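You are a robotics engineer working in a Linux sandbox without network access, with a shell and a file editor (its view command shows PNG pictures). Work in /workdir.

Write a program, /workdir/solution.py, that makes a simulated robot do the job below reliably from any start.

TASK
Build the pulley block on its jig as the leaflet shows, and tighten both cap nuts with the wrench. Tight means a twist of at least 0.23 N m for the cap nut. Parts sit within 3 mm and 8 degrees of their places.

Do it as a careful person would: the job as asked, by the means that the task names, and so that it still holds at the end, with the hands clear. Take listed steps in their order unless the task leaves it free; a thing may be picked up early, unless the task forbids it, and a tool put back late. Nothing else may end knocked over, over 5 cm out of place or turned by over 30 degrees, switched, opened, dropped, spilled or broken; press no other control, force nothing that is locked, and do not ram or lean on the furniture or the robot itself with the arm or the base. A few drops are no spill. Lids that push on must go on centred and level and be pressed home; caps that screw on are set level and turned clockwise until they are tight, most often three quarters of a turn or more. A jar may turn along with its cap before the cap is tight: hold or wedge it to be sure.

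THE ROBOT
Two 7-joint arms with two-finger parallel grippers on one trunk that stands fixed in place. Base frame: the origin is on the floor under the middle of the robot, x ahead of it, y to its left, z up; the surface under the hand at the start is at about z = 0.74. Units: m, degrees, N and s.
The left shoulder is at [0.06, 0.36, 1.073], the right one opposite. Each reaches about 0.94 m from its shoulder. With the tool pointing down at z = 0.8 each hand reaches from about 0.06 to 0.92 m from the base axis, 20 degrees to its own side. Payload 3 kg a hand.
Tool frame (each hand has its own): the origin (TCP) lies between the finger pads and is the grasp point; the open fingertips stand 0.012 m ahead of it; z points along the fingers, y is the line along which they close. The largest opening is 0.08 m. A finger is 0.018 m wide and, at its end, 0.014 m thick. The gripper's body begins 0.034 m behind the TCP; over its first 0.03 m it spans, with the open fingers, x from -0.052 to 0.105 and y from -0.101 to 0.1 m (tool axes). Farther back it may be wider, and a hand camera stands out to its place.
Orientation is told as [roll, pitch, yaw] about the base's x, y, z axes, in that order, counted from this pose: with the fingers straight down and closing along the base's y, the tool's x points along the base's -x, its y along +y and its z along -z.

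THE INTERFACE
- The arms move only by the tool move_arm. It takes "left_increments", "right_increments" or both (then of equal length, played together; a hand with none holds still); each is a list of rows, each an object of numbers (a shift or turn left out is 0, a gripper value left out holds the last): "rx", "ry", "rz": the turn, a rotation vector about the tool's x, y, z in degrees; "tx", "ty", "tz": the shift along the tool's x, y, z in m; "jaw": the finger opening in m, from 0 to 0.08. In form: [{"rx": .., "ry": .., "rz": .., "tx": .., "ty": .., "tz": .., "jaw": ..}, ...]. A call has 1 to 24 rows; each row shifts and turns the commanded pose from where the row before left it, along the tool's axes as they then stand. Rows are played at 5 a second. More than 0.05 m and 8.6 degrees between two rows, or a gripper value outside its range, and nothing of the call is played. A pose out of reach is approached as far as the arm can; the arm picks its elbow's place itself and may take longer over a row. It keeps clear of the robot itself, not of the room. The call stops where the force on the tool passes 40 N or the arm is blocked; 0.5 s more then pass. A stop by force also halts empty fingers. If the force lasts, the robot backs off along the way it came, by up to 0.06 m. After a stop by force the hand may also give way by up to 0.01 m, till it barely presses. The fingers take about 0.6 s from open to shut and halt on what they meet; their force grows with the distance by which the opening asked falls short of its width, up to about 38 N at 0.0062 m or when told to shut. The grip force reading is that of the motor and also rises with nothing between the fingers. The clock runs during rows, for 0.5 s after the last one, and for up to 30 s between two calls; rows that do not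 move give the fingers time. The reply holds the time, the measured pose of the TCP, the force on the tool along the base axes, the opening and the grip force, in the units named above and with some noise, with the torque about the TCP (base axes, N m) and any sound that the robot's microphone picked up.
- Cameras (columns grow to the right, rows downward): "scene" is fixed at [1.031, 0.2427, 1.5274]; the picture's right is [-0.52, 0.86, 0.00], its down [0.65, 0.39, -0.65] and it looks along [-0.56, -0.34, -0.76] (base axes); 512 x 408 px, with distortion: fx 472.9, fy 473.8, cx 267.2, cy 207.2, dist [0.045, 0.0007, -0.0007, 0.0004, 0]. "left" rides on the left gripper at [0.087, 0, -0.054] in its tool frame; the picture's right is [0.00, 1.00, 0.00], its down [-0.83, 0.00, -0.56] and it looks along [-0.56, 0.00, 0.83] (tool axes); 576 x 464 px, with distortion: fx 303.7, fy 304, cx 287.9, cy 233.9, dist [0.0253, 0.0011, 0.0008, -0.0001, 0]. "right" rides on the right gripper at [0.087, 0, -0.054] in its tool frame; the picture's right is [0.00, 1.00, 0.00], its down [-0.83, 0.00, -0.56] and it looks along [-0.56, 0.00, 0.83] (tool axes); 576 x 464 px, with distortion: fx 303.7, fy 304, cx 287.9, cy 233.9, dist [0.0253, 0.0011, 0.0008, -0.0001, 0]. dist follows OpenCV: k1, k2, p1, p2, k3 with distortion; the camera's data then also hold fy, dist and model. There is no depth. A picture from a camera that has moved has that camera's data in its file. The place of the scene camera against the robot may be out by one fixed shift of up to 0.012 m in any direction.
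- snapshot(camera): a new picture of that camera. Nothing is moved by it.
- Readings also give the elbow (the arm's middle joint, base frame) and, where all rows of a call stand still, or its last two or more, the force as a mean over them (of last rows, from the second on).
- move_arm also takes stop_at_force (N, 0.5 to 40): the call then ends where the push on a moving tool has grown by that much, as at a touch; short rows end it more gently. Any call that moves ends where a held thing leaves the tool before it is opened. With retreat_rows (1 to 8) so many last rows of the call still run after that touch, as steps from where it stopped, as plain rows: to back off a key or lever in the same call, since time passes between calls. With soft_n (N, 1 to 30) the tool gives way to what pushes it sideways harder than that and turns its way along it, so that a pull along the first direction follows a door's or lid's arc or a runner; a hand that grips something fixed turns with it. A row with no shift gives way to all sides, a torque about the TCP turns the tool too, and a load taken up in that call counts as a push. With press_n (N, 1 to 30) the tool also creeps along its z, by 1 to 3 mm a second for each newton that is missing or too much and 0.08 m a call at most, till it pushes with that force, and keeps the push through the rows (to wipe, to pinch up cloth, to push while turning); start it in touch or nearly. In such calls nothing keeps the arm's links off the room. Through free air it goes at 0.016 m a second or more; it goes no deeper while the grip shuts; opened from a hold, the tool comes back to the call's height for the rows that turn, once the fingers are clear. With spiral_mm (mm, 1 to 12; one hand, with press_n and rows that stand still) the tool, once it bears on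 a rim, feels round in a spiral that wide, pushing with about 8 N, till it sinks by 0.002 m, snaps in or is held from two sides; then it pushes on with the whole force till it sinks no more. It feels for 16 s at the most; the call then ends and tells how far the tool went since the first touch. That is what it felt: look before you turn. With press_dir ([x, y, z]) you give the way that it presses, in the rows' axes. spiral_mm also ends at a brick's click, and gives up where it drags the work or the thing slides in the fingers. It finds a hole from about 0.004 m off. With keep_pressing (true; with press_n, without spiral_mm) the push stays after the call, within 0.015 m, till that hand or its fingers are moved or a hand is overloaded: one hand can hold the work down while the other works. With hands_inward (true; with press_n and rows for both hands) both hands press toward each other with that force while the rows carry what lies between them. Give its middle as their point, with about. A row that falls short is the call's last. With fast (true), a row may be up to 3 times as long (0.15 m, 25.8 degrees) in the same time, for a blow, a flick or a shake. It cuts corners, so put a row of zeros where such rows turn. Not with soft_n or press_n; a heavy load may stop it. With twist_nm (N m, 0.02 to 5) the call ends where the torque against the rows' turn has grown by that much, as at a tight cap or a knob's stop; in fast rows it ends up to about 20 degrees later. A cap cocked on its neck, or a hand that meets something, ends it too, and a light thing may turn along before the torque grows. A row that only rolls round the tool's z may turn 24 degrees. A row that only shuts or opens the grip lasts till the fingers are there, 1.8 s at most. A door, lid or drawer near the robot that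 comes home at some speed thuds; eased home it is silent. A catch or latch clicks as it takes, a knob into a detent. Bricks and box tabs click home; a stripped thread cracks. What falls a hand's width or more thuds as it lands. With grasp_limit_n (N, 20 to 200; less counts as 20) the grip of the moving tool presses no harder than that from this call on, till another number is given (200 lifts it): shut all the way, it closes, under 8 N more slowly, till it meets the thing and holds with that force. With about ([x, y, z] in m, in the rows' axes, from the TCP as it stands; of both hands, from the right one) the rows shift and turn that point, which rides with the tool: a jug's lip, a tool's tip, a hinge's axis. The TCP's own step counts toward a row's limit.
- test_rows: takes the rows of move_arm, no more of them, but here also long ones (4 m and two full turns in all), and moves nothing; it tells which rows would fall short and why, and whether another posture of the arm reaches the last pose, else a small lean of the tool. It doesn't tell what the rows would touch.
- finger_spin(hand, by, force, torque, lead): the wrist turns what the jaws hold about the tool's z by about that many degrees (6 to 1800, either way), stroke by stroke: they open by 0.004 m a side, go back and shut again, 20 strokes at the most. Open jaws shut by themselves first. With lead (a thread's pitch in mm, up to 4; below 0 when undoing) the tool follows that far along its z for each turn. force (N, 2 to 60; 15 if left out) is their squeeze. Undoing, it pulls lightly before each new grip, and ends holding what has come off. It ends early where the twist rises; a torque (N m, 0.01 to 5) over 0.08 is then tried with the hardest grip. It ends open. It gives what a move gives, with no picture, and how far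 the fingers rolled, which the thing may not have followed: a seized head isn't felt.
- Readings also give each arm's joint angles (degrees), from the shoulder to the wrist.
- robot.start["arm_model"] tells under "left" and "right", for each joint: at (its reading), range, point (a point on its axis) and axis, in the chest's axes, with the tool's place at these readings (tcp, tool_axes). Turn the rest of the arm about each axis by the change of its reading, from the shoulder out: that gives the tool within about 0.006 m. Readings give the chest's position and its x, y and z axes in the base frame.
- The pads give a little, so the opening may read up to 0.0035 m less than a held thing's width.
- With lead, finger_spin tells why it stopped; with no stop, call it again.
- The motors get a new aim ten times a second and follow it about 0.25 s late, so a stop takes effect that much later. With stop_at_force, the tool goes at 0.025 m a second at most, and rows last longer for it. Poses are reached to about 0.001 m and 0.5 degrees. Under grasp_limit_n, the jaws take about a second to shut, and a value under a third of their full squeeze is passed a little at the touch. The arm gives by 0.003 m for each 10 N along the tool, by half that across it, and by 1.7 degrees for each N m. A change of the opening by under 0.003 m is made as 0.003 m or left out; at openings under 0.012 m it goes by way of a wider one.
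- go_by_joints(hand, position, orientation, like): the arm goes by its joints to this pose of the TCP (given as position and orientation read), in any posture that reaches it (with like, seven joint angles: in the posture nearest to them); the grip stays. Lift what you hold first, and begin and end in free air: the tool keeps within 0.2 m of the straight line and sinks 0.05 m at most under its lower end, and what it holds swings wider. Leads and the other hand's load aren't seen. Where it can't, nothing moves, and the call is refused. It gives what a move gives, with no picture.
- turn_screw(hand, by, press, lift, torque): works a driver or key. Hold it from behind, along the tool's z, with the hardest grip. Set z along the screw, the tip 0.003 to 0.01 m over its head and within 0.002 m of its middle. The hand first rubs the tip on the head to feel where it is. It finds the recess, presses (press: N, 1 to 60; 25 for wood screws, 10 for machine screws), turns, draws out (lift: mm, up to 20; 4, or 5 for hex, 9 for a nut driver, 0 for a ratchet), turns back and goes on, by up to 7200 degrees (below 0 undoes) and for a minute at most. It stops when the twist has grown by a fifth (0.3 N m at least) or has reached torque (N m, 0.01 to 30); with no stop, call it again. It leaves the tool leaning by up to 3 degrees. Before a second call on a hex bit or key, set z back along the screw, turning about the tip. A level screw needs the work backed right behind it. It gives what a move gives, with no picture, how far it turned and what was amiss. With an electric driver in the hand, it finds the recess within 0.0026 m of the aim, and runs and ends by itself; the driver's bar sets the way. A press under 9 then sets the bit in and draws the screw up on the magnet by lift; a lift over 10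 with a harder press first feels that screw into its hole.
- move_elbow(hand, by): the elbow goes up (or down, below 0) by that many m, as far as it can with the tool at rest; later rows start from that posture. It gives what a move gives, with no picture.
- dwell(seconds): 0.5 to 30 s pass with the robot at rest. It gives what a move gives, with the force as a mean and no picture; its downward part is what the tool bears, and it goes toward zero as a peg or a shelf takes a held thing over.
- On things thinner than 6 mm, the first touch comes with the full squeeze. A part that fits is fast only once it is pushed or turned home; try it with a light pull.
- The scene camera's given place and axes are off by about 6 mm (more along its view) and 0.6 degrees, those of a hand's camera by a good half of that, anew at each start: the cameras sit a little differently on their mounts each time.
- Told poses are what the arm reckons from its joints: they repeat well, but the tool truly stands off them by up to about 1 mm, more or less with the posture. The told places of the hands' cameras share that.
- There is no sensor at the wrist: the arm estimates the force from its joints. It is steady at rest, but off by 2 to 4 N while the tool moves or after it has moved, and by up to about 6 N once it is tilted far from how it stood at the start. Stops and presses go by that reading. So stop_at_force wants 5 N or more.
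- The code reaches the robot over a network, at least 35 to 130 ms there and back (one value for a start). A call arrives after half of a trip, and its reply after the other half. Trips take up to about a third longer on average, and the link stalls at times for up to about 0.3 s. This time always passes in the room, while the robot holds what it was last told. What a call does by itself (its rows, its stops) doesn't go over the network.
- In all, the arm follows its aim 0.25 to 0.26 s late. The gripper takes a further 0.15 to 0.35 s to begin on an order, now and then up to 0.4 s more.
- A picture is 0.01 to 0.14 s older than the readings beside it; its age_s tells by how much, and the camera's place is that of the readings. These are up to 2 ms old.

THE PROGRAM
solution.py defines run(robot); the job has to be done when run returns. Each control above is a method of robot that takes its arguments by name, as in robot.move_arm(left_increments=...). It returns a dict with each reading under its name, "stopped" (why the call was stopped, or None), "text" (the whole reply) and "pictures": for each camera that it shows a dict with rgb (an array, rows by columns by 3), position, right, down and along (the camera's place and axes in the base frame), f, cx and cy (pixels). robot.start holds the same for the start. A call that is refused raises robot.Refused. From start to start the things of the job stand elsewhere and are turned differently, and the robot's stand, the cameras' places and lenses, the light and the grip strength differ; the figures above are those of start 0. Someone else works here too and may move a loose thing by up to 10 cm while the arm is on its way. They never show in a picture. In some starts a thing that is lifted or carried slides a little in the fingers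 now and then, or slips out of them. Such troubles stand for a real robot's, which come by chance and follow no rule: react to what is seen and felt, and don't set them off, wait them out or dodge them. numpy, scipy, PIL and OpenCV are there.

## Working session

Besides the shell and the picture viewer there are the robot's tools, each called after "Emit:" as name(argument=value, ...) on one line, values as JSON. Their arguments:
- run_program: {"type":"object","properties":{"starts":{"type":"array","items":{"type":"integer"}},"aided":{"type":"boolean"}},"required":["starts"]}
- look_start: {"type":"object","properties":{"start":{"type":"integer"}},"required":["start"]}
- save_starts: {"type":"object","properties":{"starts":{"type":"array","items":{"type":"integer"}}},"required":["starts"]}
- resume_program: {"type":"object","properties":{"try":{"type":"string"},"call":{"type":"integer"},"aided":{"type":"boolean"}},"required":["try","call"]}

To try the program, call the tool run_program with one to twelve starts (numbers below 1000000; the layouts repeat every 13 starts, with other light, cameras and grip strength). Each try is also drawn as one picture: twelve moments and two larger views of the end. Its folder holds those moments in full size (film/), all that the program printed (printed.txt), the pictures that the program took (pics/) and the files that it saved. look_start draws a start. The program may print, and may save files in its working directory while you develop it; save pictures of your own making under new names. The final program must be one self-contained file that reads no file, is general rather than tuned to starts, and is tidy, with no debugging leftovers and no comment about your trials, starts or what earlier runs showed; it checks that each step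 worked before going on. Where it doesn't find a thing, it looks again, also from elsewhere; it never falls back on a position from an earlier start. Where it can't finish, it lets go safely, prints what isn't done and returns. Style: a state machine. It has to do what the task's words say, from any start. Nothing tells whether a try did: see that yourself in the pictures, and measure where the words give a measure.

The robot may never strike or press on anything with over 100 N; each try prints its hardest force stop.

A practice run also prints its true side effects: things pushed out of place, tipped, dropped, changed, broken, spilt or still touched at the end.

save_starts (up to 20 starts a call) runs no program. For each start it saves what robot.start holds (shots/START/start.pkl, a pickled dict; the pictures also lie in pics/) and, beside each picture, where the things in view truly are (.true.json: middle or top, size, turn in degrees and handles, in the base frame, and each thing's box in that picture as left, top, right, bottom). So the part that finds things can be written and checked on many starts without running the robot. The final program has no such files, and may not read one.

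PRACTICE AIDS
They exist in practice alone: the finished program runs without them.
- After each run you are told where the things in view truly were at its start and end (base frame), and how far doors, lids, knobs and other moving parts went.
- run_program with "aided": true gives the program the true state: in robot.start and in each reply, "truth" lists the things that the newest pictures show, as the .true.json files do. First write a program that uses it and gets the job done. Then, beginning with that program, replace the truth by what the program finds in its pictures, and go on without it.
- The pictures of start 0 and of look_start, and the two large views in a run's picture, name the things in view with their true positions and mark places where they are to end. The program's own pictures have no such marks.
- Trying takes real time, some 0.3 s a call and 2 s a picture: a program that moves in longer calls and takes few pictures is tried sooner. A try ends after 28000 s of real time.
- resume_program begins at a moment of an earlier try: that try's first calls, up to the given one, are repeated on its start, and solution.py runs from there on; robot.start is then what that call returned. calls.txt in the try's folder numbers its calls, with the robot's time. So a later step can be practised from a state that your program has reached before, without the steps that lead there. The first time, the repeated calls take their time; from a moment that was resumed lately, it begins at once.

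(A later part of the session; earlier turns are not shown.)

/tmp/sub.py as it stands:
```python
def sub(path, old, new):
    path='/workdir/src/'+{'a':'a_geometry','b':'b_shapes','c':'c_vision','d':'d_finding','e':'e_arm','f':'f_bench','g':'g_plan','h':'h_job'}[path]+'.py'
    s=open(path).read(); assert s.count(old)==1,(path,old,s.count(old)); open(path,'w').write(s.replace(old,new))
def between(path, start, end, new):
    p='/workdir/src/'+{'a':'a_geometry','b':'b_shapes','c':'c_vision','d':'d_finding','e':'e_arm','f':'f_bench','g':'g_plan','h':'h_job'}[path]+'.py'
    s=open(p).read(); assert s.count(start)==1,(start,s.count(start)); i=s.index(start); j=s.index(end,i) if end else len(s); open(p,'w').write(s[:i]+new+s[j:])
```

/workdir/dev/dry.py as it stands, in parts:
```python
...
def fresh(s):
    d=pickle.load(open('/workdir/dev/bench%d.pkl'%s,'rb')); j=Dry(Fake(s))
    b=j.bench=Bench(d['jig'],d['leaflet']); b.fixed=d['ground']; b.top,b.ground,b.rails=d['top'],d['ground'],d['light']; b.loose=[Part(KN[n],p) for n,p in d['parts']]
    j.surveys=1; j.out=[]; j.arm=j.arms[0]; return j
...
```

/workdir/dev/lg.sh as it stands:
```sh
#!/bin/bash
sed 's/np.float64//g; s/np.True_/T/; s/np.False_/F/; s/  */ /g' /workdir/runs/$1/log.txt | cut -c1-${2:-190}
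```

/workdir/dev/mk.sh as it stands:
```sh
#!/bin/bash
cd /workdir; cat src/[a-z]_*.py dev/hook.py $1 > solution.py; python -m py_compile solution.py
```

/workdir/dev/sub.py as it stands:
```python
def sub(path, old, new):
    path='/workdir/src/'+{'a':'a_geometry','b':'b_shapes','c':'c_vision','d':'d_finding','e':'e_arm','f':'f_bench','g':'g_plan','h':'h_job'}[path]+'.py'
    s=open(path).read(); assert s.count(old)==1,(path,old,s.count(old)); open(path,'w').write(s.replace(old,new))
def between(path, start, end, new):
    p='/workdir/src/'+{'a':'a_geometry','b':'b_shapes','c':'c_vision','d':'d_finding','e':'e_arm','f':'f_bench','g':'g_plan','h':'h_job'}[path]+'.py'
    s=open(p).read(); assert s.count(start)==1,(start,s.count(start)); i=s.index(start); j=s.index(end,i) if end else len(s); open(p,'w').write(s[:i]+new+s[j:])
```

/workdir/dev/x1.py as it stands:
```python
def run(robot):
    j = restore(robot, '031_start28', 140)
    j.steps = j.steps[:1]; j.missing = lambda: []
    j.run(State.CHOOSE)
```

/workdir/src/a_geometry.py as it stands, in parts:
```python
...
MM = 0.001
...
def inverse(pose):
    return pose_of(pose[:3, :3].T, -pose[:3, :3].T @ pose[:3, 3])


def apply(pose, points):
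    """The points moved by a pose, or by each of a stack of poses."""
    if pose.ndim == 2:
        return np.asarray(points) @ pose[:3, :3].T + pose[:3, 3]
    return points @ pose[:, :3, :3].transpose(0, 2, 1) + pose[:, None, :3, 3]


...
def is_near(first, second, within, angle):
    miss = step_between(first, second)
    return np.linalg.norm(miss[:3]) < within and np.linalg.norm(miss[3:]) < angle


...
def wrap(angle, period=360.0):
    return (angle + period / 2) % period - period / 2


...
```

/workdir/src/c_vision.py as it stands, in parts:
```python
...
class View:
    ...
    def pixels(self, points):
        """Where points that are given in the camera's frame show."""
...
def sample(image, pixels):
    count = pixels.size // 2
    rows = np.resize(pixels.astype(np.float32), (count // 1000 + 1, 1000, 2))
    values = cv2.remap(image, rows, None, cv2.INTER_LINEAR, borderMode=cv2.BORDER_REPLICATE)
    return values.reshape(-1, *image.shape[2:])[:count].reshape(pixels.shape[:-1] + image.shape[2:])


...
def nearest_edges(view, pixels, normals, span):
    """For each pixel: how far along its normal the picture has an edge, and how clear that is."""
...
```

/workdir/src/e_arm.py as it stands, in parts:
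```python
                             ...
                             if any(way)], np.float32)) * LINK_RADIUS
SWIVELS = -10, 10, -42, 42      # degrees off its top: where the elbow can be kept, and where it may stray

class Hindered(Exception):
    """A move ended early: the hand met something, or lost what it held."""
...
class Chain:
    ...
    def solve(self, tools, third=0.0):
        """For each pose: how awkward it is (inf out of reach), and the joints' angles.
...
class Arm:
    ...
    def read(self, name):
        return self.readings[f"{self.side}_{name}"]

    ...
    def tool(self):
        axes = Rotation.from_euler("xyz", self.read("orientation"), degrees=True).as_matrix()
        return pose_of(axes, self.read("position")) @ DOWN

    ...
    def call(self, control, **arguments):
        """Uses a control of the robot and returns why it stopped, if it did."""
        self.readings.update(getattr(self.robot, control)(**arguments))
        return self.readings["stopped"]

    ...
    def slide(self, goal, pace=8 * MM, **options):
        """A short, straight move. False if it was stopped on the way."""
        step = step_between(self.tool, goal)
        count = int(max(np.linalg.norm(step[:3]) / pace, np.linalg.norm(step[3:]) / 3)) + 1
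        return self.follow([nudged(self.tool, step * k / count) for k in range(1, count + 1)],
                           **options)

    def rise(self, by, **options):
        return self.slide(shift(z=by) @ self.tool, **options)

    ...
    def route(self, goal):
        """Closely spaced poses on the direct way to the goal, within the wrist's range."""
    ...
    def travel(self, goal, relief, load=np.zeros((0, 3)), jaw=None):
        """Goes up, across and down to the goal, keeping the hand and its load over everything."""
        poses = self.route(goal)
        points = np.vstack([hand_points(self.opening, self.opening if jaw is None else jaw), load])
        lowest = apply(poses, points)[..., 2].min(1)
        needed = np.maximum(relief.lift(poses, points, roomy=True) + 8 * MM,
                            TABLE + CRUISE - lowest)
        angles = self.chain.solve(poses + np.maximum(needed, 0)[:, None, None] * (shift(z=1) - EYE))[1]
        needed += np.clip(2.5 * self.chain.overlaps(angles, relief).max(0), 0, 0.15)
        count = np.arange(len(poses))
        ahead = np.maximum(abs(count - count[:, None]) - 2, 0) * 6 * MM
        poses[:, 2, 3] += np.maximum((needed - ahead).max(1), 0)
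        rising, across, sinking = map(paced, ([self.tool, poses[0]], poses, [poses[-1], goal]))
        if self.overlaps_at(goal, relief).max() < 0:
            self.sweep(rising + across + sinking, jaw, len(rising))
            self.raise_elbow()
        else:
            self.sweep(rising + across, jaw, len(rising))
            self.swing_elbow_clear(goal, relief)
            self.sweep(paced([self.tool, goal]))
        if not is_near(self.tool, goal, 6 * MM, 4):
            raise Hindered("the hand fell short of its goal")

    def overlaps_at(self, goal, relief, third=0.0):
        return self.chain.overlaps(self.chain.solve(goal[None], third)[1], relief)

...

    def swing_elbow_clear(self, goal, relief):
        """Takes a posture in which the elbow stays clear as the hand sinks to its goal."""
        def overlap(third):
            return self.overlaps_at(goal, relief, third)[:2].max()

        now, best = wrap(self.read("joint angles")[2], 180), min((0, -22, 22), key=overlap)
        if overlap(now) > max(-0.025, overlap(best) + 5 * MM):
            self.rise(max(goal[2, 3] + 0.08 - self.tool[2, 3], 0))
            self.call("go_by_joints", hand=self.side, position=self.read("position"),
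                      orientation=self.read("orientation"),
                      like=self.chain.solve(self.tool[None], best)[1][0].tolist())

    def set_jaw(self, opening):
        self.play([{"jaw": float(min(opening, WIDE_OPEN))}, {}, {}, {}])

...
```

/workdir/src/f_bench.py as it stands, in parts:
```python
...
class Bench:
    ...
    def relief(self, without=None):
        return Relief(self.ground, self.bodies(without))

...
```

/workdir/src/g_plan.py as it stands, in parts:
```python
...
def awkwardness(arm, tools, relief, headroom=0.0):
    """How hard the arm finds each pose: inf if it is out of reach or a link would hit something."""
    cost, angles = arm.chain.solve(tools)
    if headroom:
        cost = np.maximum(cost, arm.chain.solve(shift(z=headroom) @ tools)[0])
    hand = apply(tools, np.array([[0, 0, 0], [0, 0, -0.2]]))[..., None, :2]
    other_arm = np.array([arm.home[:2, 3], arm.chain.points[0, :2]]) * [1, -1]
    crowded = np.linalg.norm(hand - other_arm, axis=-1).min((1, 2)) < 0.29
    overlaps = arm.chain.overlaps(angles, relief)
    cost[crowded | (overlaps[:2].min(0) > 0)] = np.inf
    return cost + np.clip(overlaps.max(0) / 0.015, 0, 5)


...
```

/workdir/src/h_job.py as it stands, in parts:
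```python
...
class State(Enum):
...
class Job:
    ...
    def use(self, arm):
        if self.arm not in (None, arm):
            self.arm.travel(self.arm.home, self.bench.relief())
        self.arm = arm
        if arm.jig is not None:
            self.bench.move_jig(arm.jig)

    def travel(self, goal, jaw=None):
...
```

```bash
cd /workdir && cat > /tmp/e1.py <<'EOF'
exec(open('/workdir/dev/sub.py').read())
sub('e','SWIVELS = -10, 10, -42, 42 ','SWIVELS = -10, 10, -52, 52 ')
between('e','''    def swing_elbow_clear(self''','''    def set_jaw(''','''    def swing_elbow(self, third, height):
        """Brings the third joint to this angle, with the tool at least so high."""
        angles = np.array(self.read("joint angles"))
        now = wrap(angles[2], 180)
        if abs(now - third) > 10:
            self.rise(max(height - self.tool[2, 3], 0), pace=0.02)
            before, after = (self.chain.solve(self.tool[None], angle)[1][0] for angle in (now, third))
            self.call("go_by_joints", hand=self.side, position=self.read("position"),
                      orientation=self.read("orientation"), like=(angles + after - before).tolist())

''')
sub('e','''            self.swing_elbow_clear(goal, relief)
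''','''            clearest = min((0, -ASIDE, ASIDE), key=lambda third: self.overlaps_at(goal, relief, third).sum())
            self.swing_elbow(clearest, goal[2, 3] + 0.08)
''')
sub('e','''SWIVELS = ''','''ASIDE = 22              # degrees of the third joint, for holding the elbow to one side
SWIVELS = ''')
sub('h','''            self.arm.travel(self.arm.home, self.bench.relief())
        self.arm = arm
''','''            self.arm.travel(self.arm.home, self.bench.relief())
        if self.arm is not arm:
            arm.swing_elbow(-ASIDE, arm.home[2, 3])     # from there the elbow comes up as the arm reaches out
        self.arm = arm
''')
sub('g','overlaps.max(0) / 0.015, 0, 5)','overlaps.max(0) / 0.02, 0, 3)')
EOF
python /tmp/e1.py; bash dev/mk.sh; for r in 031_start39 031_start30 031_start28; do echo == $r; bash dev/lg.sh $r 170 | grep -n -B6 -A22 "EXC" | sed -n 1,75p | grep -v "leant\|blocked"; done | cut -c1-175 | sed -n 1,105p
```

```text
== 031_start39
140-PICK cap nut call 347 t970 v103
141- refine v103 [-0.45 0.04 -0.02] [-0.05 0.34 0.05] sh 0.49 true[0, 0, -1] y-44.0 t90
142- feel short 0.65 (507.4 91.4 16.5 y136.4 t135.1) [ 0.3 -0.3 0.3]
143- hand v104 [ 0.01 -0.08 -0.18] mid [ 0.04 -0.12 0.39] sh 0.66 w 18.6 true[0, 0, 0] y-24.0 t90
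144-MOUNT cap nut call 358 t1017 v105
145- ! 359 move_arm [] stopped in row 5 (right hand): the held thing left the tool
146: EXC Hindered('stopped in row 5 (right hand): the held thing left the tool; the commanded pose is now the measured one') 
147-RECOVER cap nut call 359 t1019 v105
148-SURVEY call 361 t1023 v105
149- loose [('ench', 385, -190), (' nut', 547, 68)]
150- cpu 35.12 MB 732
151-INSPECT cap nut call 378 t1055 v113
152- seen v115 [('(557.3 65.5 8.5 y-100.4 t90.2)', 'true[0, 0, 0] y80.0 t90')]
153- plan ('right', '(544.0 68.0 16.3 y-10.4 t135.0)', (5.9), T) 
154-PICK cap nut call 385 t1101 v116
155- refine v116 [0.21 0.01 0. ] [-0.06 -0. -0.07] sh 0.63 true[0, 0, 0] y80.0 t90
156- feel short 0.65 (543.9 67.5 16.5 y-10.1 t134.7) [ 2.5 0.5 -0.3]
157- hand v117 [0.21 0.14 0.02] mid [-0.04 -0.01 -0.32] sh 0.63 w 18.6 true[0, 0, 0] y80.0 t90
158-MOUNT cap nut call 395 t1125 v118
159- hand v118 [ 0.15 -0.08 0.1 ] mid [-0.02 -0.02 0.02] sh 0.76 w 18.6 true[0, 0, 0] y74.0 t0
160- ! 400 move_arm ['stop_at_force'] stopped in row 6 (right hand): touch
161- feel short 0.22 (609.4 -135.3 86.9 y-44.4 t134.5) [ 0.2 -0.2 0.8]
162- hand v119 [0.04 0.12 0.13] mid [ 0.02 -0.09 0.13] sh 0.76 w 18.6 true[0, 0, 0] y75.0 t0
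163-CHECK cap nut call 403 t1140 v120
164- stud v121 [-0.26 0.05 0.06 0.44 0.42 0.39] sh 0.67 true[0, 0, 0] y75.0 t0
165-SPIN cap nut call 407 t1151 v122
166- feel short -0.36 (604.0 -130.7 87.7 y-104.9 t179.8) [ 0.1 -0.9 0.6]
167- ! 414 finger_spin ['hand'] fingers rolled: 910.0 | strokes: 6
168- ! 415 finger_spin ['hand'] fingers rolled: 721.0 | strokes: 7
--
176-PICK wrench call 432 t1404 v127
177- refine v127 [ 0.42 -0.2 -3.55] [-0.11 -1.21 -0.02] sh 0.47 true[0, 1, 1] y-180.0 t2
178- feel short 0.52 (365.0 -189.8 20.3 y0.2 t165.1) [ 0.5 -2.7 1.3]
179- hand v128 [-0.24 0.88 0.69] mid [-2.37 0.38 0.87] sh 0.49 w 17.9 true[3, -1, 0] y-180.0 t2
180-STAGE wrench call 442 t1432 v129
181- ! 444 move_arm [] stopped in row 4 (left hand): the held thing left the tool
182: EXC Hindered('stopped in row 4 (left hand): the held thing left the tool; the commanded pose is now the measured one') 
183-RECOVER wrench call 444 t1443 v129
184-SURVEY call 446 t1447 v129
185- loose [('ench', 649, 32)]
186-INSPECT wrench call 464 t1478 v137
187- ! 466 move_elbow ['hand'] left hand out of reach, approached as far as the arm can: row 1
188- seen v139 [('(561.0 63.0 5.9 y-19.8 t0.8)', 'true[0, 0, -1] y-20.0 t179')]
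189- plan ('right', '(628.7 38.7 12.0 y160.2 t180.0)', (3.2), T) 
190-PICK wrench call 474 t1525 v140
191- refine v140 [-0.62 0.16 0.02] [-0.01 -0.11 -0.02] sh 0.61 true[0, 0, -1] y-20.0 t179
192- ! 482 move_arm ['stop_at_force'] stopped in row 7 (right hand): touch
193- feel short 1.3 (628.7 38.9 12.8 y160.2 t179.7) [1.7 1.6 1.6]
194- hand v141 [ 0.13 0.21 -0.61] mid [0.8 0.34 0.28] sh 0.68 w 16.7 true[-1, -2, -1] y-20.0 t179
195-FIT wrench call 485 t1556 v142
196- hand v142 [-0.09 -0.47 0.27] mid [-0.01 -0.3 -0.72] sh 0.67 w 16.7 true[-1, 2, -1] y-178.0 t180
197- through v142 [ 0.02 -0.24 -0.01 0. 0. -0.27] (604.1 -129.8 64.5 y-176.6 t0.0) true[0, 0, 0] y93.0 t0
198- pivot v143 [-0.46 0.31 0.13] mid [-0.02 -0.07 0.11] sh 0.69 w 16.7 true[0, 1, -1] y-177.0 t179
199- ring 8.45 (604.5 -130.2 80.9 y-176.6 t0.4) [-1. 1.5 0.6] [ 0.1 0.12 -0.08] true[0, 0, 2] y93.0 t0
200- pivot v144 [-0.12 0.16 0.18] mid [-0.04 -0.05 0.04] sh 0.67 w 16.7 true[-1, 1, -1] y-178.0 t180
201- ring 0.76 (604.1 -130.0 73.3 y-176.9 t0.1) [ 1.7 1.9 -2.2] [-0.01 0.04 0.05] true[0, 0, 2] y93.0 t0
202-TIGHTEN wrench call 496 t1583 v145
203- pivot v145 [ 0.4 -0.4 -0.51] mid [ 0.01 0.15 -0.16] sh 0.67 w 16.7 true[0, 1, -1] y156.0 t180
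204- ring 0.89 (604.3 -129.8 73.4 y157.1 t0.4) [-1. -6.5 -3.1] [ 0.29 -0.2 0.27] true[0, 0, 2] y69.0 t0
== 031_start30
197- cpu 25.72 MB 1681
198-INSPECT wrench call 493 t1587 v144
199- seen v146 [('(705.5 -106.4 6.2 y136.4 t0.7)', 'true[1, 0, -1] y136.0 t1')]
200- plan ('right', '(653.3 -56.8 12.0 y-43.6 t180.0)', (6.6), T) 
201-PICK wrench call 499 t1601 v147
202- refine v147 [ 0.79 -0.37 0.18] [-0.26 -0.11 -0.15] sh 0.6 true[0, 0, -1] y136.0 t1
203: EXC Hindered('the hand does not come to rest at its goal') 
204-RECOVER wrench call 505 t1625 v148
205-SEARCH call 507 t1629 v148
206- fallen v151 ('(705.3 -106.7 5.5 y136.2 t1.8)', 'true[1, 0, 0] y136.0 t1')
207-INSPECT wrench call 516 t1649 v152
208- seen v154 [('(705.3 -106.4 6.2 y136.4 t0.7)', 'true[1, 0, -1] y136.0 t1')]
209- fallen v154 ('(705.3 -106.4 6.2 y136.4 t1.1)', 'true[1, 0, -1] y136.0 t1')
210- plan ('right', '(653.2 -56.7 12.1 y-43.6 t180.0)', (9.6), T) 
211-PICK wrench call 523 t1679 v155
212- refine v155 [ 0.83 -0.09 -0.02] [-0.36 -0.07 -0.6 ] sh 0.58 true[-1, -1, -1] y136.0 t1
213- feel short 0.84 (652.7 -56.4 12.4 y-43.7 t179.9) [-0.4 -0.5 3.7]
214- hand v156 [0.28 0.32 0.42] mid [ 0.44 -0.52 0.76] sh 0.64 w 16.8 true[-1, 0, -1] y137.0 t1
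215-FIT wrench call 533 t1713 v157
216- hand v157 [ 0.1 -0.26 -0.21] mid [-0.01 0.27 -0.43] sh 0.69 w 16.8 true[-1, 0, -1] y155.0 t0
217- through v157 [-0.32 0.13 0.09 0. 0. 0.11] (780.4 -146.1 64.6 y-85.8 t0.0) true[0, 0, 0] y-176.0 t0
218- pivot v158 [ 0.14 0.9 -0.2 ] mid [-0. 0.11 0.32] sh 0.67 w 16.8 true[-1, 0, -1] y155.0 t1
219- ring 9.71 (780.6 -146.3 82.2 y154.3 t0.9) [-0.9 -0.1 0.2] [-0.16 -0.05 0.12] true[0, 0, 2] y-176.0 t0
220- pivot v159 [-0.17 0.12 -0.01] mid [0. 0.01 0.02] sh 0.67 w 16.8 true[-1, 0, -1] y155.0 t0
221- ring 0.48 (780.4 -146.1 73.0 y154.3 t0.5) [ 2. -0.1 0.1] [-0.09 -0.18 -0.04] true[0, 0, 2] y-175.0 t0
222-TIGHTEN wrench call 543 t1737 v160
223- pivot v160 [ 0.19 -0.36 -0.55] mid [ 0.05 0.22 -0.14] sh 0.71 w 16.8 true[-1, 0, 0] y129.0 t0
224- ring 0.32 (780.8 -146.3 72.8 y128.3 t0.1) [-3.1 -7.8 1.6] [ 0.25 -0.02 0.27] true[0, 0, 2] y161.0 t0
225-LIFT_OFF wrench call 554 t1751 v161
== 031_start28
47- seen v46 [('(854.2 -52.2 0.4 y-0.0 t0.1)', 'true[0, 0, -1] y88.0 t0')]
48- plan ('right', '(851.8 -52.9 16.4 y15.0 t150.0)', (3.3), T) 
49-PICK sheave call 149 t370 v47
50- refine v47 [-0.25 0.2 -0.28] [-0.03 -0.1 0. ] sh 0.95 true[0, 0, 0] y88.0 t0
52- feel short 31.31 (855.9 -55.6 47.2 y14.7 t149.2) [-0.5 0.5 0. ]
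53: EXC Hindered('the hand met something on its way down to the sheave') 
54-RECOVER sheave call 156 t383 v48
55-SURVEY call 158 t387 v48
56- loose [('late', 340, 135), ('ench', 385, -90), ('hook', 294, 21), ('eave', 855, -52), ('llar', 802, 72), ('llar', 662, 180), (' nut', 541, 170), (' nut', 369, -24)]
57- cpu 47.06 MB 726
58-INSPECT sheave call 177 t429 v56
61-RECOVER sheave call 182 t476 v57
64-SURVEY call 184 t479 v57
65- loose [('late', 340, 135), ('ench', 385, -89), ('hook', 294, 21), ('eave', 855, -52), ('llar', 662, 180), ('llar', 803, 72), (' nut', 541, 170), (' nut', 369, -23)]
```

```bash
cd /workdir && grep -n "MB" runs/031*/log.txt | cut -c1-100; grep -E "^(49[6-9]|50[0-7]|52[3-9]) " runs/031_start30/joints.txt | sed 's/^\([0-9]* [a-z_]*\) \(\[[^]]*\] \)\{4\}/\1 /' ; bash dev/lg.sh 031_start39 170 | tail -14;  bash dev/lg.sh 031_start30 170 | sed -n 183,198p; bash dev/lg.sh 031_start30 170 | tail -8
```

```text
runs/031_start28/log.txt:6:   cpu 43.41 MB 726
runs/031_start28/log.txt:57:   cpu 47.06 MB 726
runs/031_start28/log.txt:66:   cpu 43.31 MB 726
runs/031_start28/log.txt:73:   cpu 41.2 MB 726
runs/031_start28/log.txt:162:   cpu 43.71 MB 1466
runs/031_start30/log.txt:6:   cpu 46.21 MB 715
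runs/031_start30/log.txt:55:   cpu 45.59 MB 715
runs/031_start30/log.txt:155:   cpu 25.26 MB 1681
runs/031_start30/log.txt:197:   cpu 25.72 MB 1681
runs/031_start31/log.txt:6:   cpu 43.04 MB 698
runs/031_start39/log.txt:6:   cpu 43.31 MB 696
runs/031_start39/log.txt:138:   cpu 28.33 MB 732
runs/031_start39/log.txt:150:   cpu 35.12 MB 732
496 move_arm [0.6509, -0.0225, 0.8684] [0.2, 15.1, 58.8] [25.2, 44.9, 8.3, 80.1, -13.4, 69.7, -20.7] [0.309, -0.2289, 1.2389]
498 move_arm [0.6223, -0.0294, 0.869] [0.0, 15.2, 148.9] [14.9, 32.3, 18.8, 107.6, -37.7, 40.2, -89.6] [0.2799, -0.274, 1.298]
500 move_arm [0.6538, -0.0566, 0.7765] [0.0, -0.1, 136.5] [7.6, 47.6, 21.4, 97.2, -24.7, 40.0, -94.8] [0.3391, -0.293, 1.229]
502 move_arm [0.6536, -0.0565, 0.7763] [0.0, -0.1, 136.5] [7.6, 47.6, 21.4, 97.2, -24.6, 40.0, -94.8] [0.3391, -0.293, 1.229]
503 move_arm [0.6534, -0.0572, 0.7766] [0.0, -0.1, 136.5] [7.5, 47.5, 21.4, 97.4, -24.7, 39.9, -94.8] [0.3379, -0.2931, 1.23]
504 move_arm [0.6533, -0.0572, 0.7765] [0.0, -0.1, 136.5] [7.5, 47.5, 21.4, 97.4, -24.7, 39.9, -94.8] [0.339, -0.2929, 1.2302]
505 move_arm [0.6525, -0.0559, 0.7751] [-0.2, 0.4, 136.6] [7.9, 47.4, 21.1, 97.6, -25.1, 39.4, -94.2] [0.338, -0.2909, 1.2299]
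506 move_arm [0.6525, -0.0559, 0.7751] [-0.2, 0.4, 136.1] [8.0, 47.4, 21.0, 97.6, -25.0, 39.3, -93.8] [0.338, -0.2909, 1.2299]
507 move_arm [0.6529, -0.0563, 0.8159] [-0.2, 0.4, 136.1] [6.6, 42.8, 22.8, 99.1, -23.4, 42.5, -94.7] [0.3249, -0.297, 1.2529]
524 move_arm [0.6527, -0.0568, 0.7766] [-0.1, 0.1, 136.7] [7.8, 47.3, 21.0, 97.6, -24.5, 39.6, -95.0] [0.3379, -0.292, 1.2308]
526 move_arm [0.6533, -0.0564, 0.7756] [0.4, 0.2, 136.2] [8.3, 47.5, 20.8, 97.0, -24.5, 40.3, -94.4] [0.3382, -0.2899, 1.2291]
527 move_arm [0.6535, -0.0566, 0.7768] [0.1, -0.4, 136.2] [7.7, 47.5, 21.3, 97.2, -24.0, 40.1, -95.0] [0.3381, -0.2919, 1.2301]
528 move_arm [0.6534, -0.0566, 0.7768] [-0.1, 0.1, 136.7] [7.9, 47.3, 21.0, 97.4, -24.5, 39.7, -95.0] [0.338, -0.292, 1.231]
529 move_arm [0.6531, -0.057, 0.7767] [-0.1, 0.1, 136.2] [7.9, 47.3, 21.0, 97.6, -24.4, 39.6, -94.5] [0.338, -0.292, 1.231]
LIFT_OFF wrench call 537 t1658 v155
 pivot v155 [ 0.09 -0.1 -0.01] mid [ 0.01 0.04 -0.04] sh 0.7 w 16.7 true[0, -1, -1] y-22.0 t180
 ring 10.96 (675.6 -130.1 83.5 y-21.3 t0.6) [-3. 2.5 -2.7] [0.03 0.18 0.02] true[0, 0, 2] y-111.0 t0
LIFT_OFF wrench call 539 t1664 v156
 pivot v156 [-0.18 0.1 0.08] mid [ 0.01 -0.05 0.04] sh 0.7 w 16.7 true[0, -2, -1] y-22.0 t179
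 ring 17.15 (676.8 -130.2 89.7 y-21.4 t0.6) [-0.6 2.1 -1.5] [-0.03 0.04 0.1 ] true[0, 0, 2] y-111.0 t0
 hand v157 [-0.09 0.14 0.03] mid [ 0.01 -0.04 0.23] sh 0.67 w 16.7 true[0, -2, -1] y-22.0 t179
PUT_BACK wrench call 543 t1671 v158
 hand v158 [-0.02 0.07 -0.09] mid [0.03 0.17 0.05] sh 0.7 w 16.7 true[0, 1, -2] y179.0 t159
 ! 551 move_arm ['stop_at_force'] stopped in row 7 (right hand): touch
 feel short 6.42 (405.0 -188.0 27.7 y0.2 t159.9) [ 1. 1.9 -0.4]
INSPECT wrench call 553 t1692 v159
 seen v161 [('(475.7 -192.4 14.7 y179.9 t1.7)', 'true[0, 0, -1] y180.0 t178')]
FINISH wrench call 560 t1710 v162
 ! 460 finger_spin ['hand'] fingers rolled: 1.0 | strokes: 2 | stopped: the twist at the wrist rose to the torque asked for
 ! 461 finger_spin ['hand'] fingers rolled: 1.0 | strokes: 2 | stopped: the twist at the wrist rose to the torque asked for
 stud v137 [-0.03 -0.01 -0.27 0.12 0.13 3.88] sh 0.73 true[0, 0, 0] y-176.0 t0
INSPECT wrench call 466 t1493 v138
 seen v140 [('(840.0 -271.8 14.3 y-90.2 t1.4)', 'true[0, 1, -1] y-90.0 t2')]
 plan ('right', '(838.8 -363.8 20.1 y-90.2 t169.0)', (2.3), False) 
PICK wrench call 473 t1511 v141
 refine v141 [ 0.01 0.11 -0.03] [-0.63 1.11 -0.42] sh 0.7 true[0, 1, 1] y-90.0 t2
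 feel short 0.27 (838.3 -363.8 19.9 y-90.3 t169.0) [ 0.4 -0.6 0.9]
 hand v142 [ 0.63 -2.49 0.19] mid [ 0.19 -0.15 3.01] sh 0.52 w 17.1 true[0, 1, 2] y-90.0 t2
STAGE wrench call 483 t1540 v143
 hand v143 [ 0.52 -1.85 -0.12] mid [-0.46 -0.09 -0.85] sh 0.59 w 17.1 true[0, 0, 2] y135.0 t2
 ! 491 move_arm ['stop_at_force'] stopped in row 7 (right hand): touch
 feel short 6.59 (643.4 -39.7 17.1 y133.9 t168.2) [-1.3 -0.9 2. ]
 cpu 25.72 MB 1681
INSPECT wrench call 493 t1587 v144
 ring 18.04 (780.2 -74.3 90.5 y112.1 t0.5) [-1.6 -1.5 0.5] [ 0.08 -0.12 -0.14] true[0, 0, 2] y-157.0 t0
 hand v172 [0.11 0.03 0.01] mid [-0. -0.01 0.06] sh 0.65 w 16.8 true[0, 0, -1] y113.0 t1
PUT_BACK wrench call 595 t1829 v173
 hand v173 [-0.19 0.15 -0.06] mid [0.03 0.18 0.17] sh 0.7 w 16.8 true[1, 0, 0] y-89.0 t14
 feel short 2.98 (838.5 -344.5 23.3 y88.9 t165.5) [-1.9 -2.2 4.1]
INSPECT wrench call 605 t1853 v174
 seen v176 [('(841.9 -272.2 14.5 y-90.7 t0.8)', 'true[1, 1, -1] y-90.0 t2')]
FINISH wrench call 611 t1866 v177
```

```bash
cd /workdir && cat > /tmp/e1.py <<'EOF'
exec(open('/workdir/dev/sub.py').read())
between('e','''        for _ in range(4):
            if is_near(self.tool, goal, 0.3''','''    def route(''','''        for tolerance in (0.3, 0.3, 0.4, 0.5, 0.7, 1.0, 1.5):
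            if is_near(self.tool, goal, tolerance * MM, tolerance + 0.1):
                return
            if not self.slide(goal):
                break
        raise Hindered("the hand does not come to rest at its goal")

''')
EOF
python /tmp/e1.py; bash dev/mk.sh; bash dev/lg.sh 031_start28 120 | sed -n 140,163p;  bash dev/lg.sh 031_start30 120 | sed -n 50,57p;  bash dev/lg.sh 031_start30 120 | sed -n 118,156p | grep "^[A-Z]"; cat > /tmp/t1.py <<'EOF'
exec(open('/workdir/dev/dry.py').read())
import resource
def mem(): return resource.getrusage(0).ru_maxrss//1024
for name in ('picks','placings','stopover','direct_pick','awkwardness'):
    def w(f,name):
        def g(*a,**k):
            m=mem(); r=f(*a,**k)
            if mem()>m+20: print(name,m,mem())
            return r
        return g
    globals()[name]=w(globals()[name],name)
j=fresh(4); j.run(State.CHOOSE); print(mem())
EOF
python /tmp/t1.py
```

```text
 hand v114 [ 0.34 0.1 -0.19] mid [-0.14 -0.14 -0.44] sh 0.85 w 57.4 true[-1, 0, 0] y180.0 t0
MOUNT cheek plate call 380 t973 v115
 hand v115 [-0.17 0.31 -0.06] mid [0.36 0. 0.28] sh 0.81 w 57.4 true[0, 0, 0] y0.0 t0
 feel short 0.57 (639.8 -30.5 69.6 y-0.0 t179.8) [-0.1 0.6 -1.1]
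 hand v116 [-0.02 0.01 0.01] mid [-0. -0.01 -0.01] sh 0.77 w 57.4 true[1, 0, 0] y0.0 t0
CHECK cheek plate call 391 t997 v117
 stud v118 [-0.52 0.06 0.65 -0.49 -1.14 0. ] sh 0.83 true[0, 0, 0] y0.0 t1
INSPECT cap nut call 397 t1011 v119
 seen v121 [('(540.3 180.5 8.6 y2.2 t90.2)', 'true[0, 0, -1] y-88.0 t90')]
 plan ('right', '(540.8 168.1 16.4 y-87.8 t150.0)', (6.3), T) 
PICK cap nut call 405 t1029 v122
 refine v122 [ 0.3 -0.18 -0.01] [-0.05 0.16 0.05] sh 0.55 true[0, 0, -1] y-88.0 t90
 feel short -0.69 (540.5 168.3 15.2 y-87.8 t150.1) [-0.5 -0.2 0. ]
 hand v123 [-0.13 0.5 -0.22] mid [-0. -0.12 0.24] sh 0.73 w 18.6 true[0, 0, 0] y-171.0 t90
MOUNT cap nut call 416 t1055 v124
 ! 417 move_arm [] stopped in row 16 (right hand): the held thing left the tool
 EXC Hindered('stopped in row 16 (right hand): the held thing left the tool; the commanded pose is now the measured one'
RECOVER cap nut call 417 t1060 v124
SEARCH call 419 t1064 v124
 fallen v127 None
SURVEY call 429 t1085 v128
 loose [('ench', 385, -90), (' nut', 369, -23), (' nut', 657, 69)]
 cpu 43.71 MB 1466
INSPECT cap nut call 450 t1141 v136
 refine v47 [-1.3 -1.87 0.03] [-0. -0. 0.] sh 0.12 true[12, 64, 0] y174.0 t0
INSPECT sheave call 138 t339 v48
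 seen v50 []
SURVEY call 144 t354 v51
 loose [('late', 615, -411), ('ench', 839, -366), ('hook', 759, -425), ('eave', 589, -148), ('llar', 626, -116), ('llar'
 cpu 45.59 MB 715
INSPECT sheave call 160 t385 v59
 seen v61 [('(588.8 -147.8 0.1 y0.0 t0.2)', 'true[0, 1, 0] y174.0 t0')]
CHECK cheek plate call 309 t748 v102
INSPECT cap nut call 313 t757 v104
PICK cap nut call 320 t775 v107
STAGE cap nut call 329 t800 v109
INSPECT cap nut call 338 t822 v110
PICK cap nut call 345 t838 v113
MOUNT cap nut call 355 t863 v115
CHECK cap nut call 366 t884 v117
SPIN cap nut call 370 t892 v119
INSPECT cap nut call 386 t1105 v121
picks 117 149
162
```

```bash
cd /workdir && cat src/c_vision.py
```

```text
# ---------------------------------------------------------------------------
# Pictures, and fitting shapes to their edges
# ---------------------------------------------------------------------------

SIGHT_STEPS = 0.7 * MM * 1.22 ** np.arange(27)


class View:
    """A picture and the pose of its camera."""

    def __init__(self, picture, camera, tool=None, opening=None, wood=None):
        self.rgb = np.asarray(picture["rgb"], np.float32)
        self.smooth = cv2.GaussianBlur(self.rgb, (0, 0), 0.8)
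        self.size = np.array(self.rgb.shape[1::-1])
        self.focal = np.array([picture["f"], picture.get("fy", picture["f"])], float)
        self.centre = np.array([picture["cx"], picture["cy"]], float)
        self.lens = np.array(picture.get("dist", np.zeros(5)), float)
        self.camera, self.tool, self.opening = camera, tool, opening
        self.wood = wood    # the hue of the table in this camera, if it is known

    def pixels(self, points):
        """Where points that are given in the camera's frame show."""
        flat = np.clip(points[..., :2] / np.maximum(points[..., 2:], 1e-3), -3, 3)
        x, y = flat[..., 0], flat[..., 1]
        k1, k2, p1, p2, k3 = self.lens
        r2 = x * x + y * y
        gain = 1 + r2 * (k1 + r2 * (k2 + r2 * k3))
        bent = np.stack([x * gain + 2 * p1 * x * y + p2 * (r2 + 2 * x * x),
                         y * gain + 2 * p2 * x * y + p1 * (r2 + 2 * y * y)], -1)
        return bent * self.focal + self.centre

    def project(self, points):
        return self.pixels(apply(inverse(self.camera), points))

    def on_level(self, pixels, height):
        """The points at this height that show at these pixels."""
        flat = (np.asarray(pixels, float) - self.centre) / self.focal
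        rays = np.concatenate([flat, np.ones_like(flat[..., :1])], -1)
        for _ in range(4):
            rays[..., :2] += flat - (self.pixels(rays) - self.centre) / self.focal
        rays = rays @ self.camera[:3, :3].T
        eye = self.camera[:3, 3]
        return eye + rays * ((height - eye[2]) / np.minimum(rays[..., 2:], -1e-3))

    def inside(self, pixels, border=3):
        return np.all((pixels > border) & (pixels < self.size - 1 - border), axis=-1)

    def fingers(self):
        return [] if self.tool is None else fingers_at(self.tool, self.opening)

    @cached_property
    def contrast(self):
        """For each pixel, how the colour changes: the terms xx, xy, yy."""
        dx, dy = (cv2.Sobel(self.smooth, -1, *order) / 8 for order in ((1, 0), (0, 1)))
        return np.dstack([np.sum(a * b, -1) for a, b in ((dx, dx), (dx, dy), (dy, dy))])

    @cached_property
    def grain(self):
        """The change of colour per pixel that noise and wood grain make."""
        return float(np.sqrt(np.median(self.contrast[..., 0] + self.contrast[..., 2]))) + 0.3

    @property
    def tones(self):
        """For each pixel its hue (red and blue against green) and its lightness."""
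        logs = np.log(self.smooth + 10)
        return np.dstack([logs[..., 0] - logs[..., 1], logs[..., 2] - logs[..., 1], logs.mean(-1)])

    @cached_property
    def colours(self):
        """For each class of colour, how surely each pixel is of it; the wood is the reference."""
        tones, hue = self.tones, wood_hue([self]) if self.wood is None else self.wood
        unlike = np.linalg.norm(tones[..., :2] - hue, axis=-1)
        woody = unlike <= max(0.14, unlike.min())
        red, blue, light = np.moveaxis(tones - np.median(tones[woody], axis=0), -1, 0)
        wood = ramp(np.hypot(red, blue), 0.24, 0.12)
        plain = cv2.erode(np.float32(wood > 0.1), np.ones((3, 3)))
        near, far = (light - cv2.GaussianBlur(light * plain, (0, 0), blur)
                     / (cv2.GaussianBlur(plain, (0, 0), blur) + 0.01) for blur in (7, 20))
        grey = ramp(blue - red, 0.13, 0.3) * ramp(blue - red, 1.1, 0.8)
        return {"wood": wood * ramp(far, -0.85, -0.55),
                "light wood": plain * ramp(near, 0.05, 0.2),
                "grey": grey,
                "pale": grey * ramp(far, -0.45, -0.2),
                "dark": ramp(blue - red, 0.05, 0.2) * ramp(far, -0.1, -0.4),
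                "yellow": ramp(-blue, 0.1, 0.3) * ramp(red, 0.6, 0.45),
                "red": ramp(red, 0.35, 0.55)}

    def silhouette(self, bodies, grow=2):
        """A mask of where these bodies (shape, pose) show."""
        mask = np.zeros(self.rgb.shape[:2], np.uint8)
        for shape, pose in bodies:
            for corners in shape.corners:
                outline = cv2.convexHull(self.project(apply(pose, corners)).astype(np.int32))
                cv2.fillConvexPoly(mask, outline, 1)
        return cv2.dilate(mask, np.ones((2 * grow + 1,) * 2, np.uint8)) > 0


def wood_hue(views):
    """The hue of the table, from wide views: most of what is warmer than grey is its wood."""
    tones = np.vstack([view.tones[::4, ::4].reshape(-1, 3) for view in views])
    hues = tones[tones[:, 2] >= np.percentile(tones[:, 2], 25), :2]
    warmth = hues[:, 0] - hues[:, 1]
    return np.median(hues[warmth >= min(np.percentile(warmth, 3) + 0.23, warmth.max())], axis=0)


def ramp(values, zero, one):
    return np.clip((values - zero) / (one - zero), 0, 1).astype(np.float32)


def sample(image, pixels):
    count = pixels.size // 2
    rows = np.resize(pixels.astype(np.float32), (count // 1000 + 1, 1000, 2))
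    values = cv2.remap(image, rows, None, cv2.INTER_LINEAR, borderMode=cv2.BORDER_REPLICATE)
    return values.reshape(-1, *image.shape[2:])[:count].reshape(pixels.shape[:-1] + image.shape[2:])


def hidden(points, eye, bodies, depth=0.3 * MM):
    """Which points have one of the bodies (shape, pose) between them and the eye."""
    sight = points[:, None] + unit(eye - points)[:, None] * SIGHT_STEPS[:, None]
    covered = np.zeros(len(points), bool)
    for shape, pose in bodies:
        covered |= (shape.distance(apply(inverse(pose), sight), 2 * MM) < -depth).any(1)
    return covered


def visible_edges(view, shape, pose, screens=()):
    """Edge points in sight (shape's frame), their pixels and their normals in the picture."""
    eye = view.camera[:3, 3]
    points, ways = shape.edges(apply(inverse(pose), eye))
    placed = apply(pose, points)
    pixels = view.project(placed)
    runs = view.project(apply(pose, points + ways * MM)) - pixels
    keep = view.inside(pixels) & (np.linalg.norm(runs, axis=1) > 0.1)
    keep[keep] = ~hidden(placed[keep], eye, [(shape, pose)])
    keep[keep] = ~hidden(placed[keep], eye, screens, depth=0.0)
    return points[keep], pixels[keep], unit(runs[keep, ::-1] * [1, -1])


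def scan(view, shape, poses, screens=()):
    """How well the shape's edges lie on the picture's, at each of some similar poses."""
    points, _, normals = visible_edges(view, shape, poses[len(poses) // 2], screens)
    if len(points) < 8:
        return np.zeros(len(poses))
    skip = len(points) // 120 + 1
    points, (x, y) = points[::skip], normals[::skip].T.astype(np.float32)
    pixels = view.pixels(apply((inverse(view.camera) @ poses).astype(np.float32),
                               points.astype(np.float32)))
    xx, xy, yy = np.moveaxis(sample(view.contrast, pixels), -1, 0)
    across = np.maximum(xx * x * x + 2 * xy * x * y + yy * y * y, 0)
    excess = np.maximum(np.sqrt(across) - np.sqrt(np.maximum(xx + yy - across, 0)), 0)
    return np.mean(excess / (excess + 2 * view.grain), axis=1)


def nearest_edges(view, pixels, normals, span):
    """For each pixel: how far along its normal the picture has an edge, and how clear that is."""
    steps = np.arange(-span - 1.5, span + 1.6, 0.5)
    lines = pixels[:, None] + normals[:, None] * steps[:, None]
    beside = normals[:, None, ::-1] * [1.2, -1.2]
    colours = sum(sample(view.smooth, lines + k * beside) for k in (-1, 0, 1)) / 3
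    change = np.linalg.norm(colours[:, 2:] - colours[:, :-2], axis=-1)
    before, middle, after = change[:, :-2], change[:, 1:-1], change[:, 2:]
    clear = middle ** 2 / (middle ** 2 + (3 * view.grain) ** 2)
    merit = np.sqrt(middle) * clear * np.exp(-0.5 * (steps[2:-2] / (0.6 * span)) ** 2)
    merit *= (middle >= before) & (middle >= after)
    best = np.arange(len(pixels)), merit.argmax(1)
    bend = np.maximum(2 * middle[best] - before[best] - after[best], 1e-6)
    offsets = steps[2:-2][best[1]] + np.clip(0.25 * (after[best] - before[best]) / bend, -0.5, 0.5)
    return offsets, clear[best] * (merit[best] > 0)


def fit(arrange, spread, spans=(6, 4, 3, 2, 2)):
    """Finds the parameters with which shapes lie on the edges of pictures.

    arrange(parameters) lists (view, camera, shape, pose, screens); spread tells how far each
    parameter may be from zero. Returns the parameters and the share of edges that were found.
    """
    spread = np.asarray(spread, float)
    free = np.flatnonzero(spread)
    values, share = np.zeros(len(spread)), 0.0
    for span in spans:
        found = []
        for view, camera, shape, pose, screens in arrange(values):
            view.camera = camera
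            points, pixels, normals = visible_edges(view, shape, pose, screens)
            offsets, clear = (nearest_edges(view, pixels, normals, span) if len(points)
                              else np.zeros((2, 0)))
            found.append((points, normals, np.sum(pixels * normals, 1) + offsets, clear))
        clear = np.concatenate([entry[3] for entry in found])
        if len(clear) < 8:
            return values, 0.0

        def misses(trial):
            return np.concatenate([
                np.sum(view.pixels(apply(inverse(camera) @ pose, points)) * normals, 1) - aims
                for (view, camera, _, pose, _), (points, normals, aims, _)
                in zip(arrange(trial), found)])

        miss = misses(values)
        slopes = np.stack([(misses(values + 0.01 * row) - miss) / 0.01
                           for row in np.diag(spread)[free]], 1)
        step = np.zeros(len(free))
        for width in (span, span / 2, span / 3, span / 3):
            weights = clear / (1 + ((miss + slopes @ step) / width) ** 2) ** 2
            step = -np.linalg.solve(slopes.T * weights @ slopes + np.eye(len(free)),
                                    slopes.T @ (weights * miss) + values[free] / spread[free])
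        values[free] += step * spread[free]
        share = float(np.mean(clear * np.exp(-0.5 * (miss + slopes @ step) ** 2)))
    return values, share


def locate(views, shape, pose, search, spread, axes=np.eye(3), screens=(), liking=0.0, pivot=None):
    """Finds a shape near a pose: first on a grid that reaches as far as `search`, then finely.

    Both `search` and `spread` are a shift and a turn in these axes, about the pivot or else the
    shape's middle; `liking` favours the given pose. Returns the pose and the share of edges found.
    """
    middle = np.mean(shape.bounds, axis=0)
    frame = pose_of(axes, apply(pose, middle) if pivot is None else pivot)
    rest = inverse(frame) @ pose
    screens = [[*view.fingers(), *screens] for view in views]
    if np.any(search):
        gap = 2 * min(np.linalg.norm(view.camera[:3, 3] - frame[:3, 3]) / view.focal[0]
                      for view in views)
        angle = min(np.degrees(1.3 * gap / np.linalg.norm(shape.hull - middle, axis=1).max()), 6)
        steps = grid_of(search, [gap] * 3 + [angle] * 3)
        poses = frame @ steps_as_poses(steps)
        scores = sum(scan(view, shape, poses @ rest, cover) for view, cover in zip(views, screens))
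        scores = scores * (1 - liking * np.linalg.norm(steps / np.add(search, 1e-9), axis=1))
        frame = poses[np.argmax(scores)]
    step, share = fit(lambda step: [(view, view.camera, shape, nudged(frame, step) @ rest, cover)
                                    for view, cover in zip(views, screens)], spread, (4, 3, 2, 2))
    return nudged(frame, step) @ rest, share
```

```bash
cd /workdir && cat > /tmp/e1.py <<'EOF'
exec(open('/workdir/dev/sub.py').read())
between('c','''    points, (x, y) = points[::skip], normals''','''def nearest_edges(''','''    points, (x, y) = np.float32(points[::skip]), np.float32(normals[::skip].T)
    scores = []
    for some in np.array_split(np.float32(inverse(view.camera) @ poses), len(poses) // 3000 + 1):
        xx, xy, yy = np.moveaxis(sample(view.contrast, view.pixels(apply(some, points))), -1, 0)
        across = np.maximum(xx * x * x + 2 * xy * x * y + yy * y * y, 0)
        excess = np.maximum(np.sqrt(across) - np.sqrt(np.maximum(xx + yy - across, 0)), 0)
        scores.append(np.mean(excess / (excess + 2 * view.grain), axis=1))
    return np.concatenate(scores)


''')
EOF
python /tmp/e1.py; bash dev/mk.sh
```

```text
(no output)
```

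Emit:
run_program(starts=[32,33,35,37], aided=true)

```text
start 32: the program ran to its end; ended at 1716 s after 594 calls; force stops 0; side effects: none; picture: runs/033_start32/film.png
truly, at the start (base frame, m): long axle sleeve middle [0.729, -0.012, 0.758], turned -113.0 degrees; nylon sheave middle [0.806, 0.119, 0.748], turned 31.0 degrees; short collar middle [0.711, 0.082, 0.746], turned 77.0 degrees; nylon sheave middle [0.529, 0.218, 0.748], turned -79.0 degrees; short collar middle [0.487, -0.035, 0.746], turned -31.0 degrees; divider disc middle [0.446, 0.22, 0.748], turned -175.0 degrees; cheek plate middle [0.289, 0.182, 0.752], turned -178.0 degrees; lifting hook middle [0.288, 0.059, 0.747], turned -29.0 degrees; cap nut middle [0.607, -0.039, 0.748], turned -71.0 degrees; cap nut middle [0.624, 0.136, 0.748], turned -13.0 degrees; leaflet middle [0.609, -0.184, 0.873], turned -177.0 degrees; ignition lead boot middle [0.575, -0.413, 0.747], turned 180.0 degrees; ignition lead boot middle [0.515, -0.413, 0.747], turned 180.0 degrees
truly, at the end (base frame, m): nylon sheave middle [0.626, 0.019, 0.792], turned -133.0 degrees; nylon sheave middle [0.627, 0.02, 0.772], turned 101.0 degrees; short collar middle [0.554, 0.02, 0.77], turned 14.0 degrees; divider disc middle [0.626, 0.019, 0.782], turned -175.0 degrees; cheek plate middle [0.59, 0.019, 0.803], turned 0.0 degrees; lifting hook middle [0.516, 0.021, 0.782], turned -178.0 degrees; cap nut middle [0.554, 0.02, 0.815], turned 82.0 degrees; cap nut middle [0.626, 0.02, 0.815], turned 45.0 degrees
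the cheek plate on both studs: the hand fell short of its goal
The pulley block is built and both nuts are tight.

start 33: the program ran to its end; ended at 1717 s after 605 calls; force stops 0; side effects: none; picture: runs/033_start33/film.png
truly, at the start (base frame, m): long axle sleeve middle [0.864, -0.035, 0.758], turned -52.0 degrees; nylon sheave middle [0.806, 0.106, 0.748], turned -110.0 degrees; short collar middle [0.686, -0.136, 0.746], turned 122.0 degrees; nylon sheave middle [0.605, 0.116, 0.748], turned 10.0 degrees; short collar middle [0.62, 0.052, 0.746], turned 162.0 degrees; divider disc middle [0.52, 0.121, 0.747], turned 175.0 degrees; cheek plate middle [0.34, 0.085, 0.752], turned 180.0 degrees; lifting hook middle [0.449, -0.004, 0.747], turned -179.0 degrees; cap nut middle [0.546, -0.027, 0.748], turned 118.0 degrees; cap nut middle [0.263, 0.146, 0.748], turned -155.0 degrees; leaflet middle [0.491, -0.289, 0.873], turned -175.0 degrees; wrench middle [0.385, -0.14, 0.755], turned -180.0 degrees
truly, at the end (base frame, m): nylon sheave middle [0.676, -0.08, 0.792], turned 71.0 degrees; short collar middle [0.604, -0.08, 0.77], turned -161.0 degrees; nylon sheave middle [0.676, -0.08, 0.772], turned -5.0 degrees; divider disc middle [0.676, -0.08, 0.782], turned 161.0 degrees; cheek plate middle [0.64, -0.081, 0.803], turned 0.0 degrees; lifting hook middle [0.566, -0.077, 0.782], turned -180.0 degrees; cap nut middle [0.676, -0.08, 0.815], turned 63.0 degrees; cap nut middle [0.604, -0.08, 0.815], turned 74.0 degrees
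The pulley block is built and both nuts are tight.

start 35: the program ran to its end; ended at 1453 s after 496 calls; force stops 0; side effects: none; picture: runs/033_start35/film.png
truly, at the start (base frame, m): long axle sleeve middle [0.747, -0.154, 0.758], turned -1.0 degrees; nylon sheave middle [0.712, -0.036, 0.748], turned -111.0 degrees; short collar middle [0.81, 0.04, 0.746], turned -110.0 degrees; nylon sheave middle [0.817, -0.092, 0.748], turned 71.0 degrees; short collar middle [0.726, 0.081, 0.746], turned 134.0 degrees; divider disc middle [0.506, 0.07, 0.748], turned -178.0 degrees; cheek plate middle [0.339, -0.054, 0.742], turned -171.0 degrees; lifting hook middle [0.49, -0.088, 0.747], turned -22.0 degrees; cap nut middle [0.32, -0.128, 0.748], turned 150.0 degrees; cap nut middle [0.602, 0.028, 0.748], turned 12.0 degrees; leaflet middle [0.584, -0.365, 0.873], turned -178.0 degrees; wrench middle [0.385, -0.19, 0.755], turned -180.0 degrees
truly, at the end (base frame, m): nylon sheave middle [0.676, -0.13, 0.772], turned 159.0 degrees; nylon sheave middle [0.676, -0.13, 0.792], turned -108.0 degrees; short collar middle [0.604, -0.13, 0.77], turned -46.0 degrees; divider disc middle [0.676, -0.131, 0.782], turned -88.0 degrees; cheek plate middle [0.64, -0.13, 0.803], turned 0.0 degrees; lifting hook middle [0.566, -0.127, 0.782], turned -180.0 degrees; cap nut middle [0.604, -0.13, 0.815], turned 75.0 degrees; cap nut middle [0.676, -0.13, 0.815], turned 70.0 degrees
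The pulley block is built and both nuts are tight.

start 37: the program ran to its end; ended at 1478 s after 479 calls; force stops 0; side effects: none; picture: runs/033_start37/film.png
truly, at the start (base frame, m): long axle sleeve middle [0.64, 0.057, 0.758], turned 15.0 degrees; nylon sheave middle [0.692, -0.006, 0.748], turned -73.0 degrees; short collar middle [0.719, 0.125, 0.746], turned 142.0 degrees; nylon sheave middle [0.601, -0.116, 0.748], turned -148.0 degrees; short collar middle [0.684, -0.219, 0.746], turned 155.0 degrees; divider disc middle [0.612, -0.297, 0.751], turned -91.0 degrees; cheek plate middle [0.615, -0.41, 0.752], turned -90.0 degrees; lifting hook middle [0.718, -0.373, 0.747], turned -12.0 degrees; cap nut middle [0.56, -0.206, 0.748], turned 30.0 degrees; cap nut middle [0.561, -0.481, 0.748], turned 100.0 degrees; blue dripper middle [0.6, 0.22, 0.754], turned -90.0 degrees; red dripper middle [0.68, 0.17, 0.754], turned -90.0 degrees; yellow dripper middle [0.6, 0.34, 0.754], turned -90.0 degrees; blanking cap middle [0.68, 0.29, 0.75], turned -90.0 degrees; red dripper middle [0.68, 0.4, 0.754], turned -90.0 degrees
truly, at the end (base frame, m): nylon sheave middle [0.78, -0.074, 0.772], turned 151.0 degrees; nylon sheave middle [0.78, -0.074, 0.792], turned 122.0 degrees; short collar middle [0.78, -0.146, 0.77], turned 85.0 degrees; divider disc middle [0.78, -0.074, 0.782], turned -30.0 degrees; cheek plate middle [0.781, -0.11, 0.803], turned -90.0 degrees; lifting hook middle [0.777, -0.184, 0.782], turned -90.0 degrees; cap nut middle [0.78, -0.074, 0.815], turned -159.0 degrees; cap nut middle [0.78, -0.146, 0.815], turned -151.0 degrees
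The pulley block is built and both nuts are tight.
```

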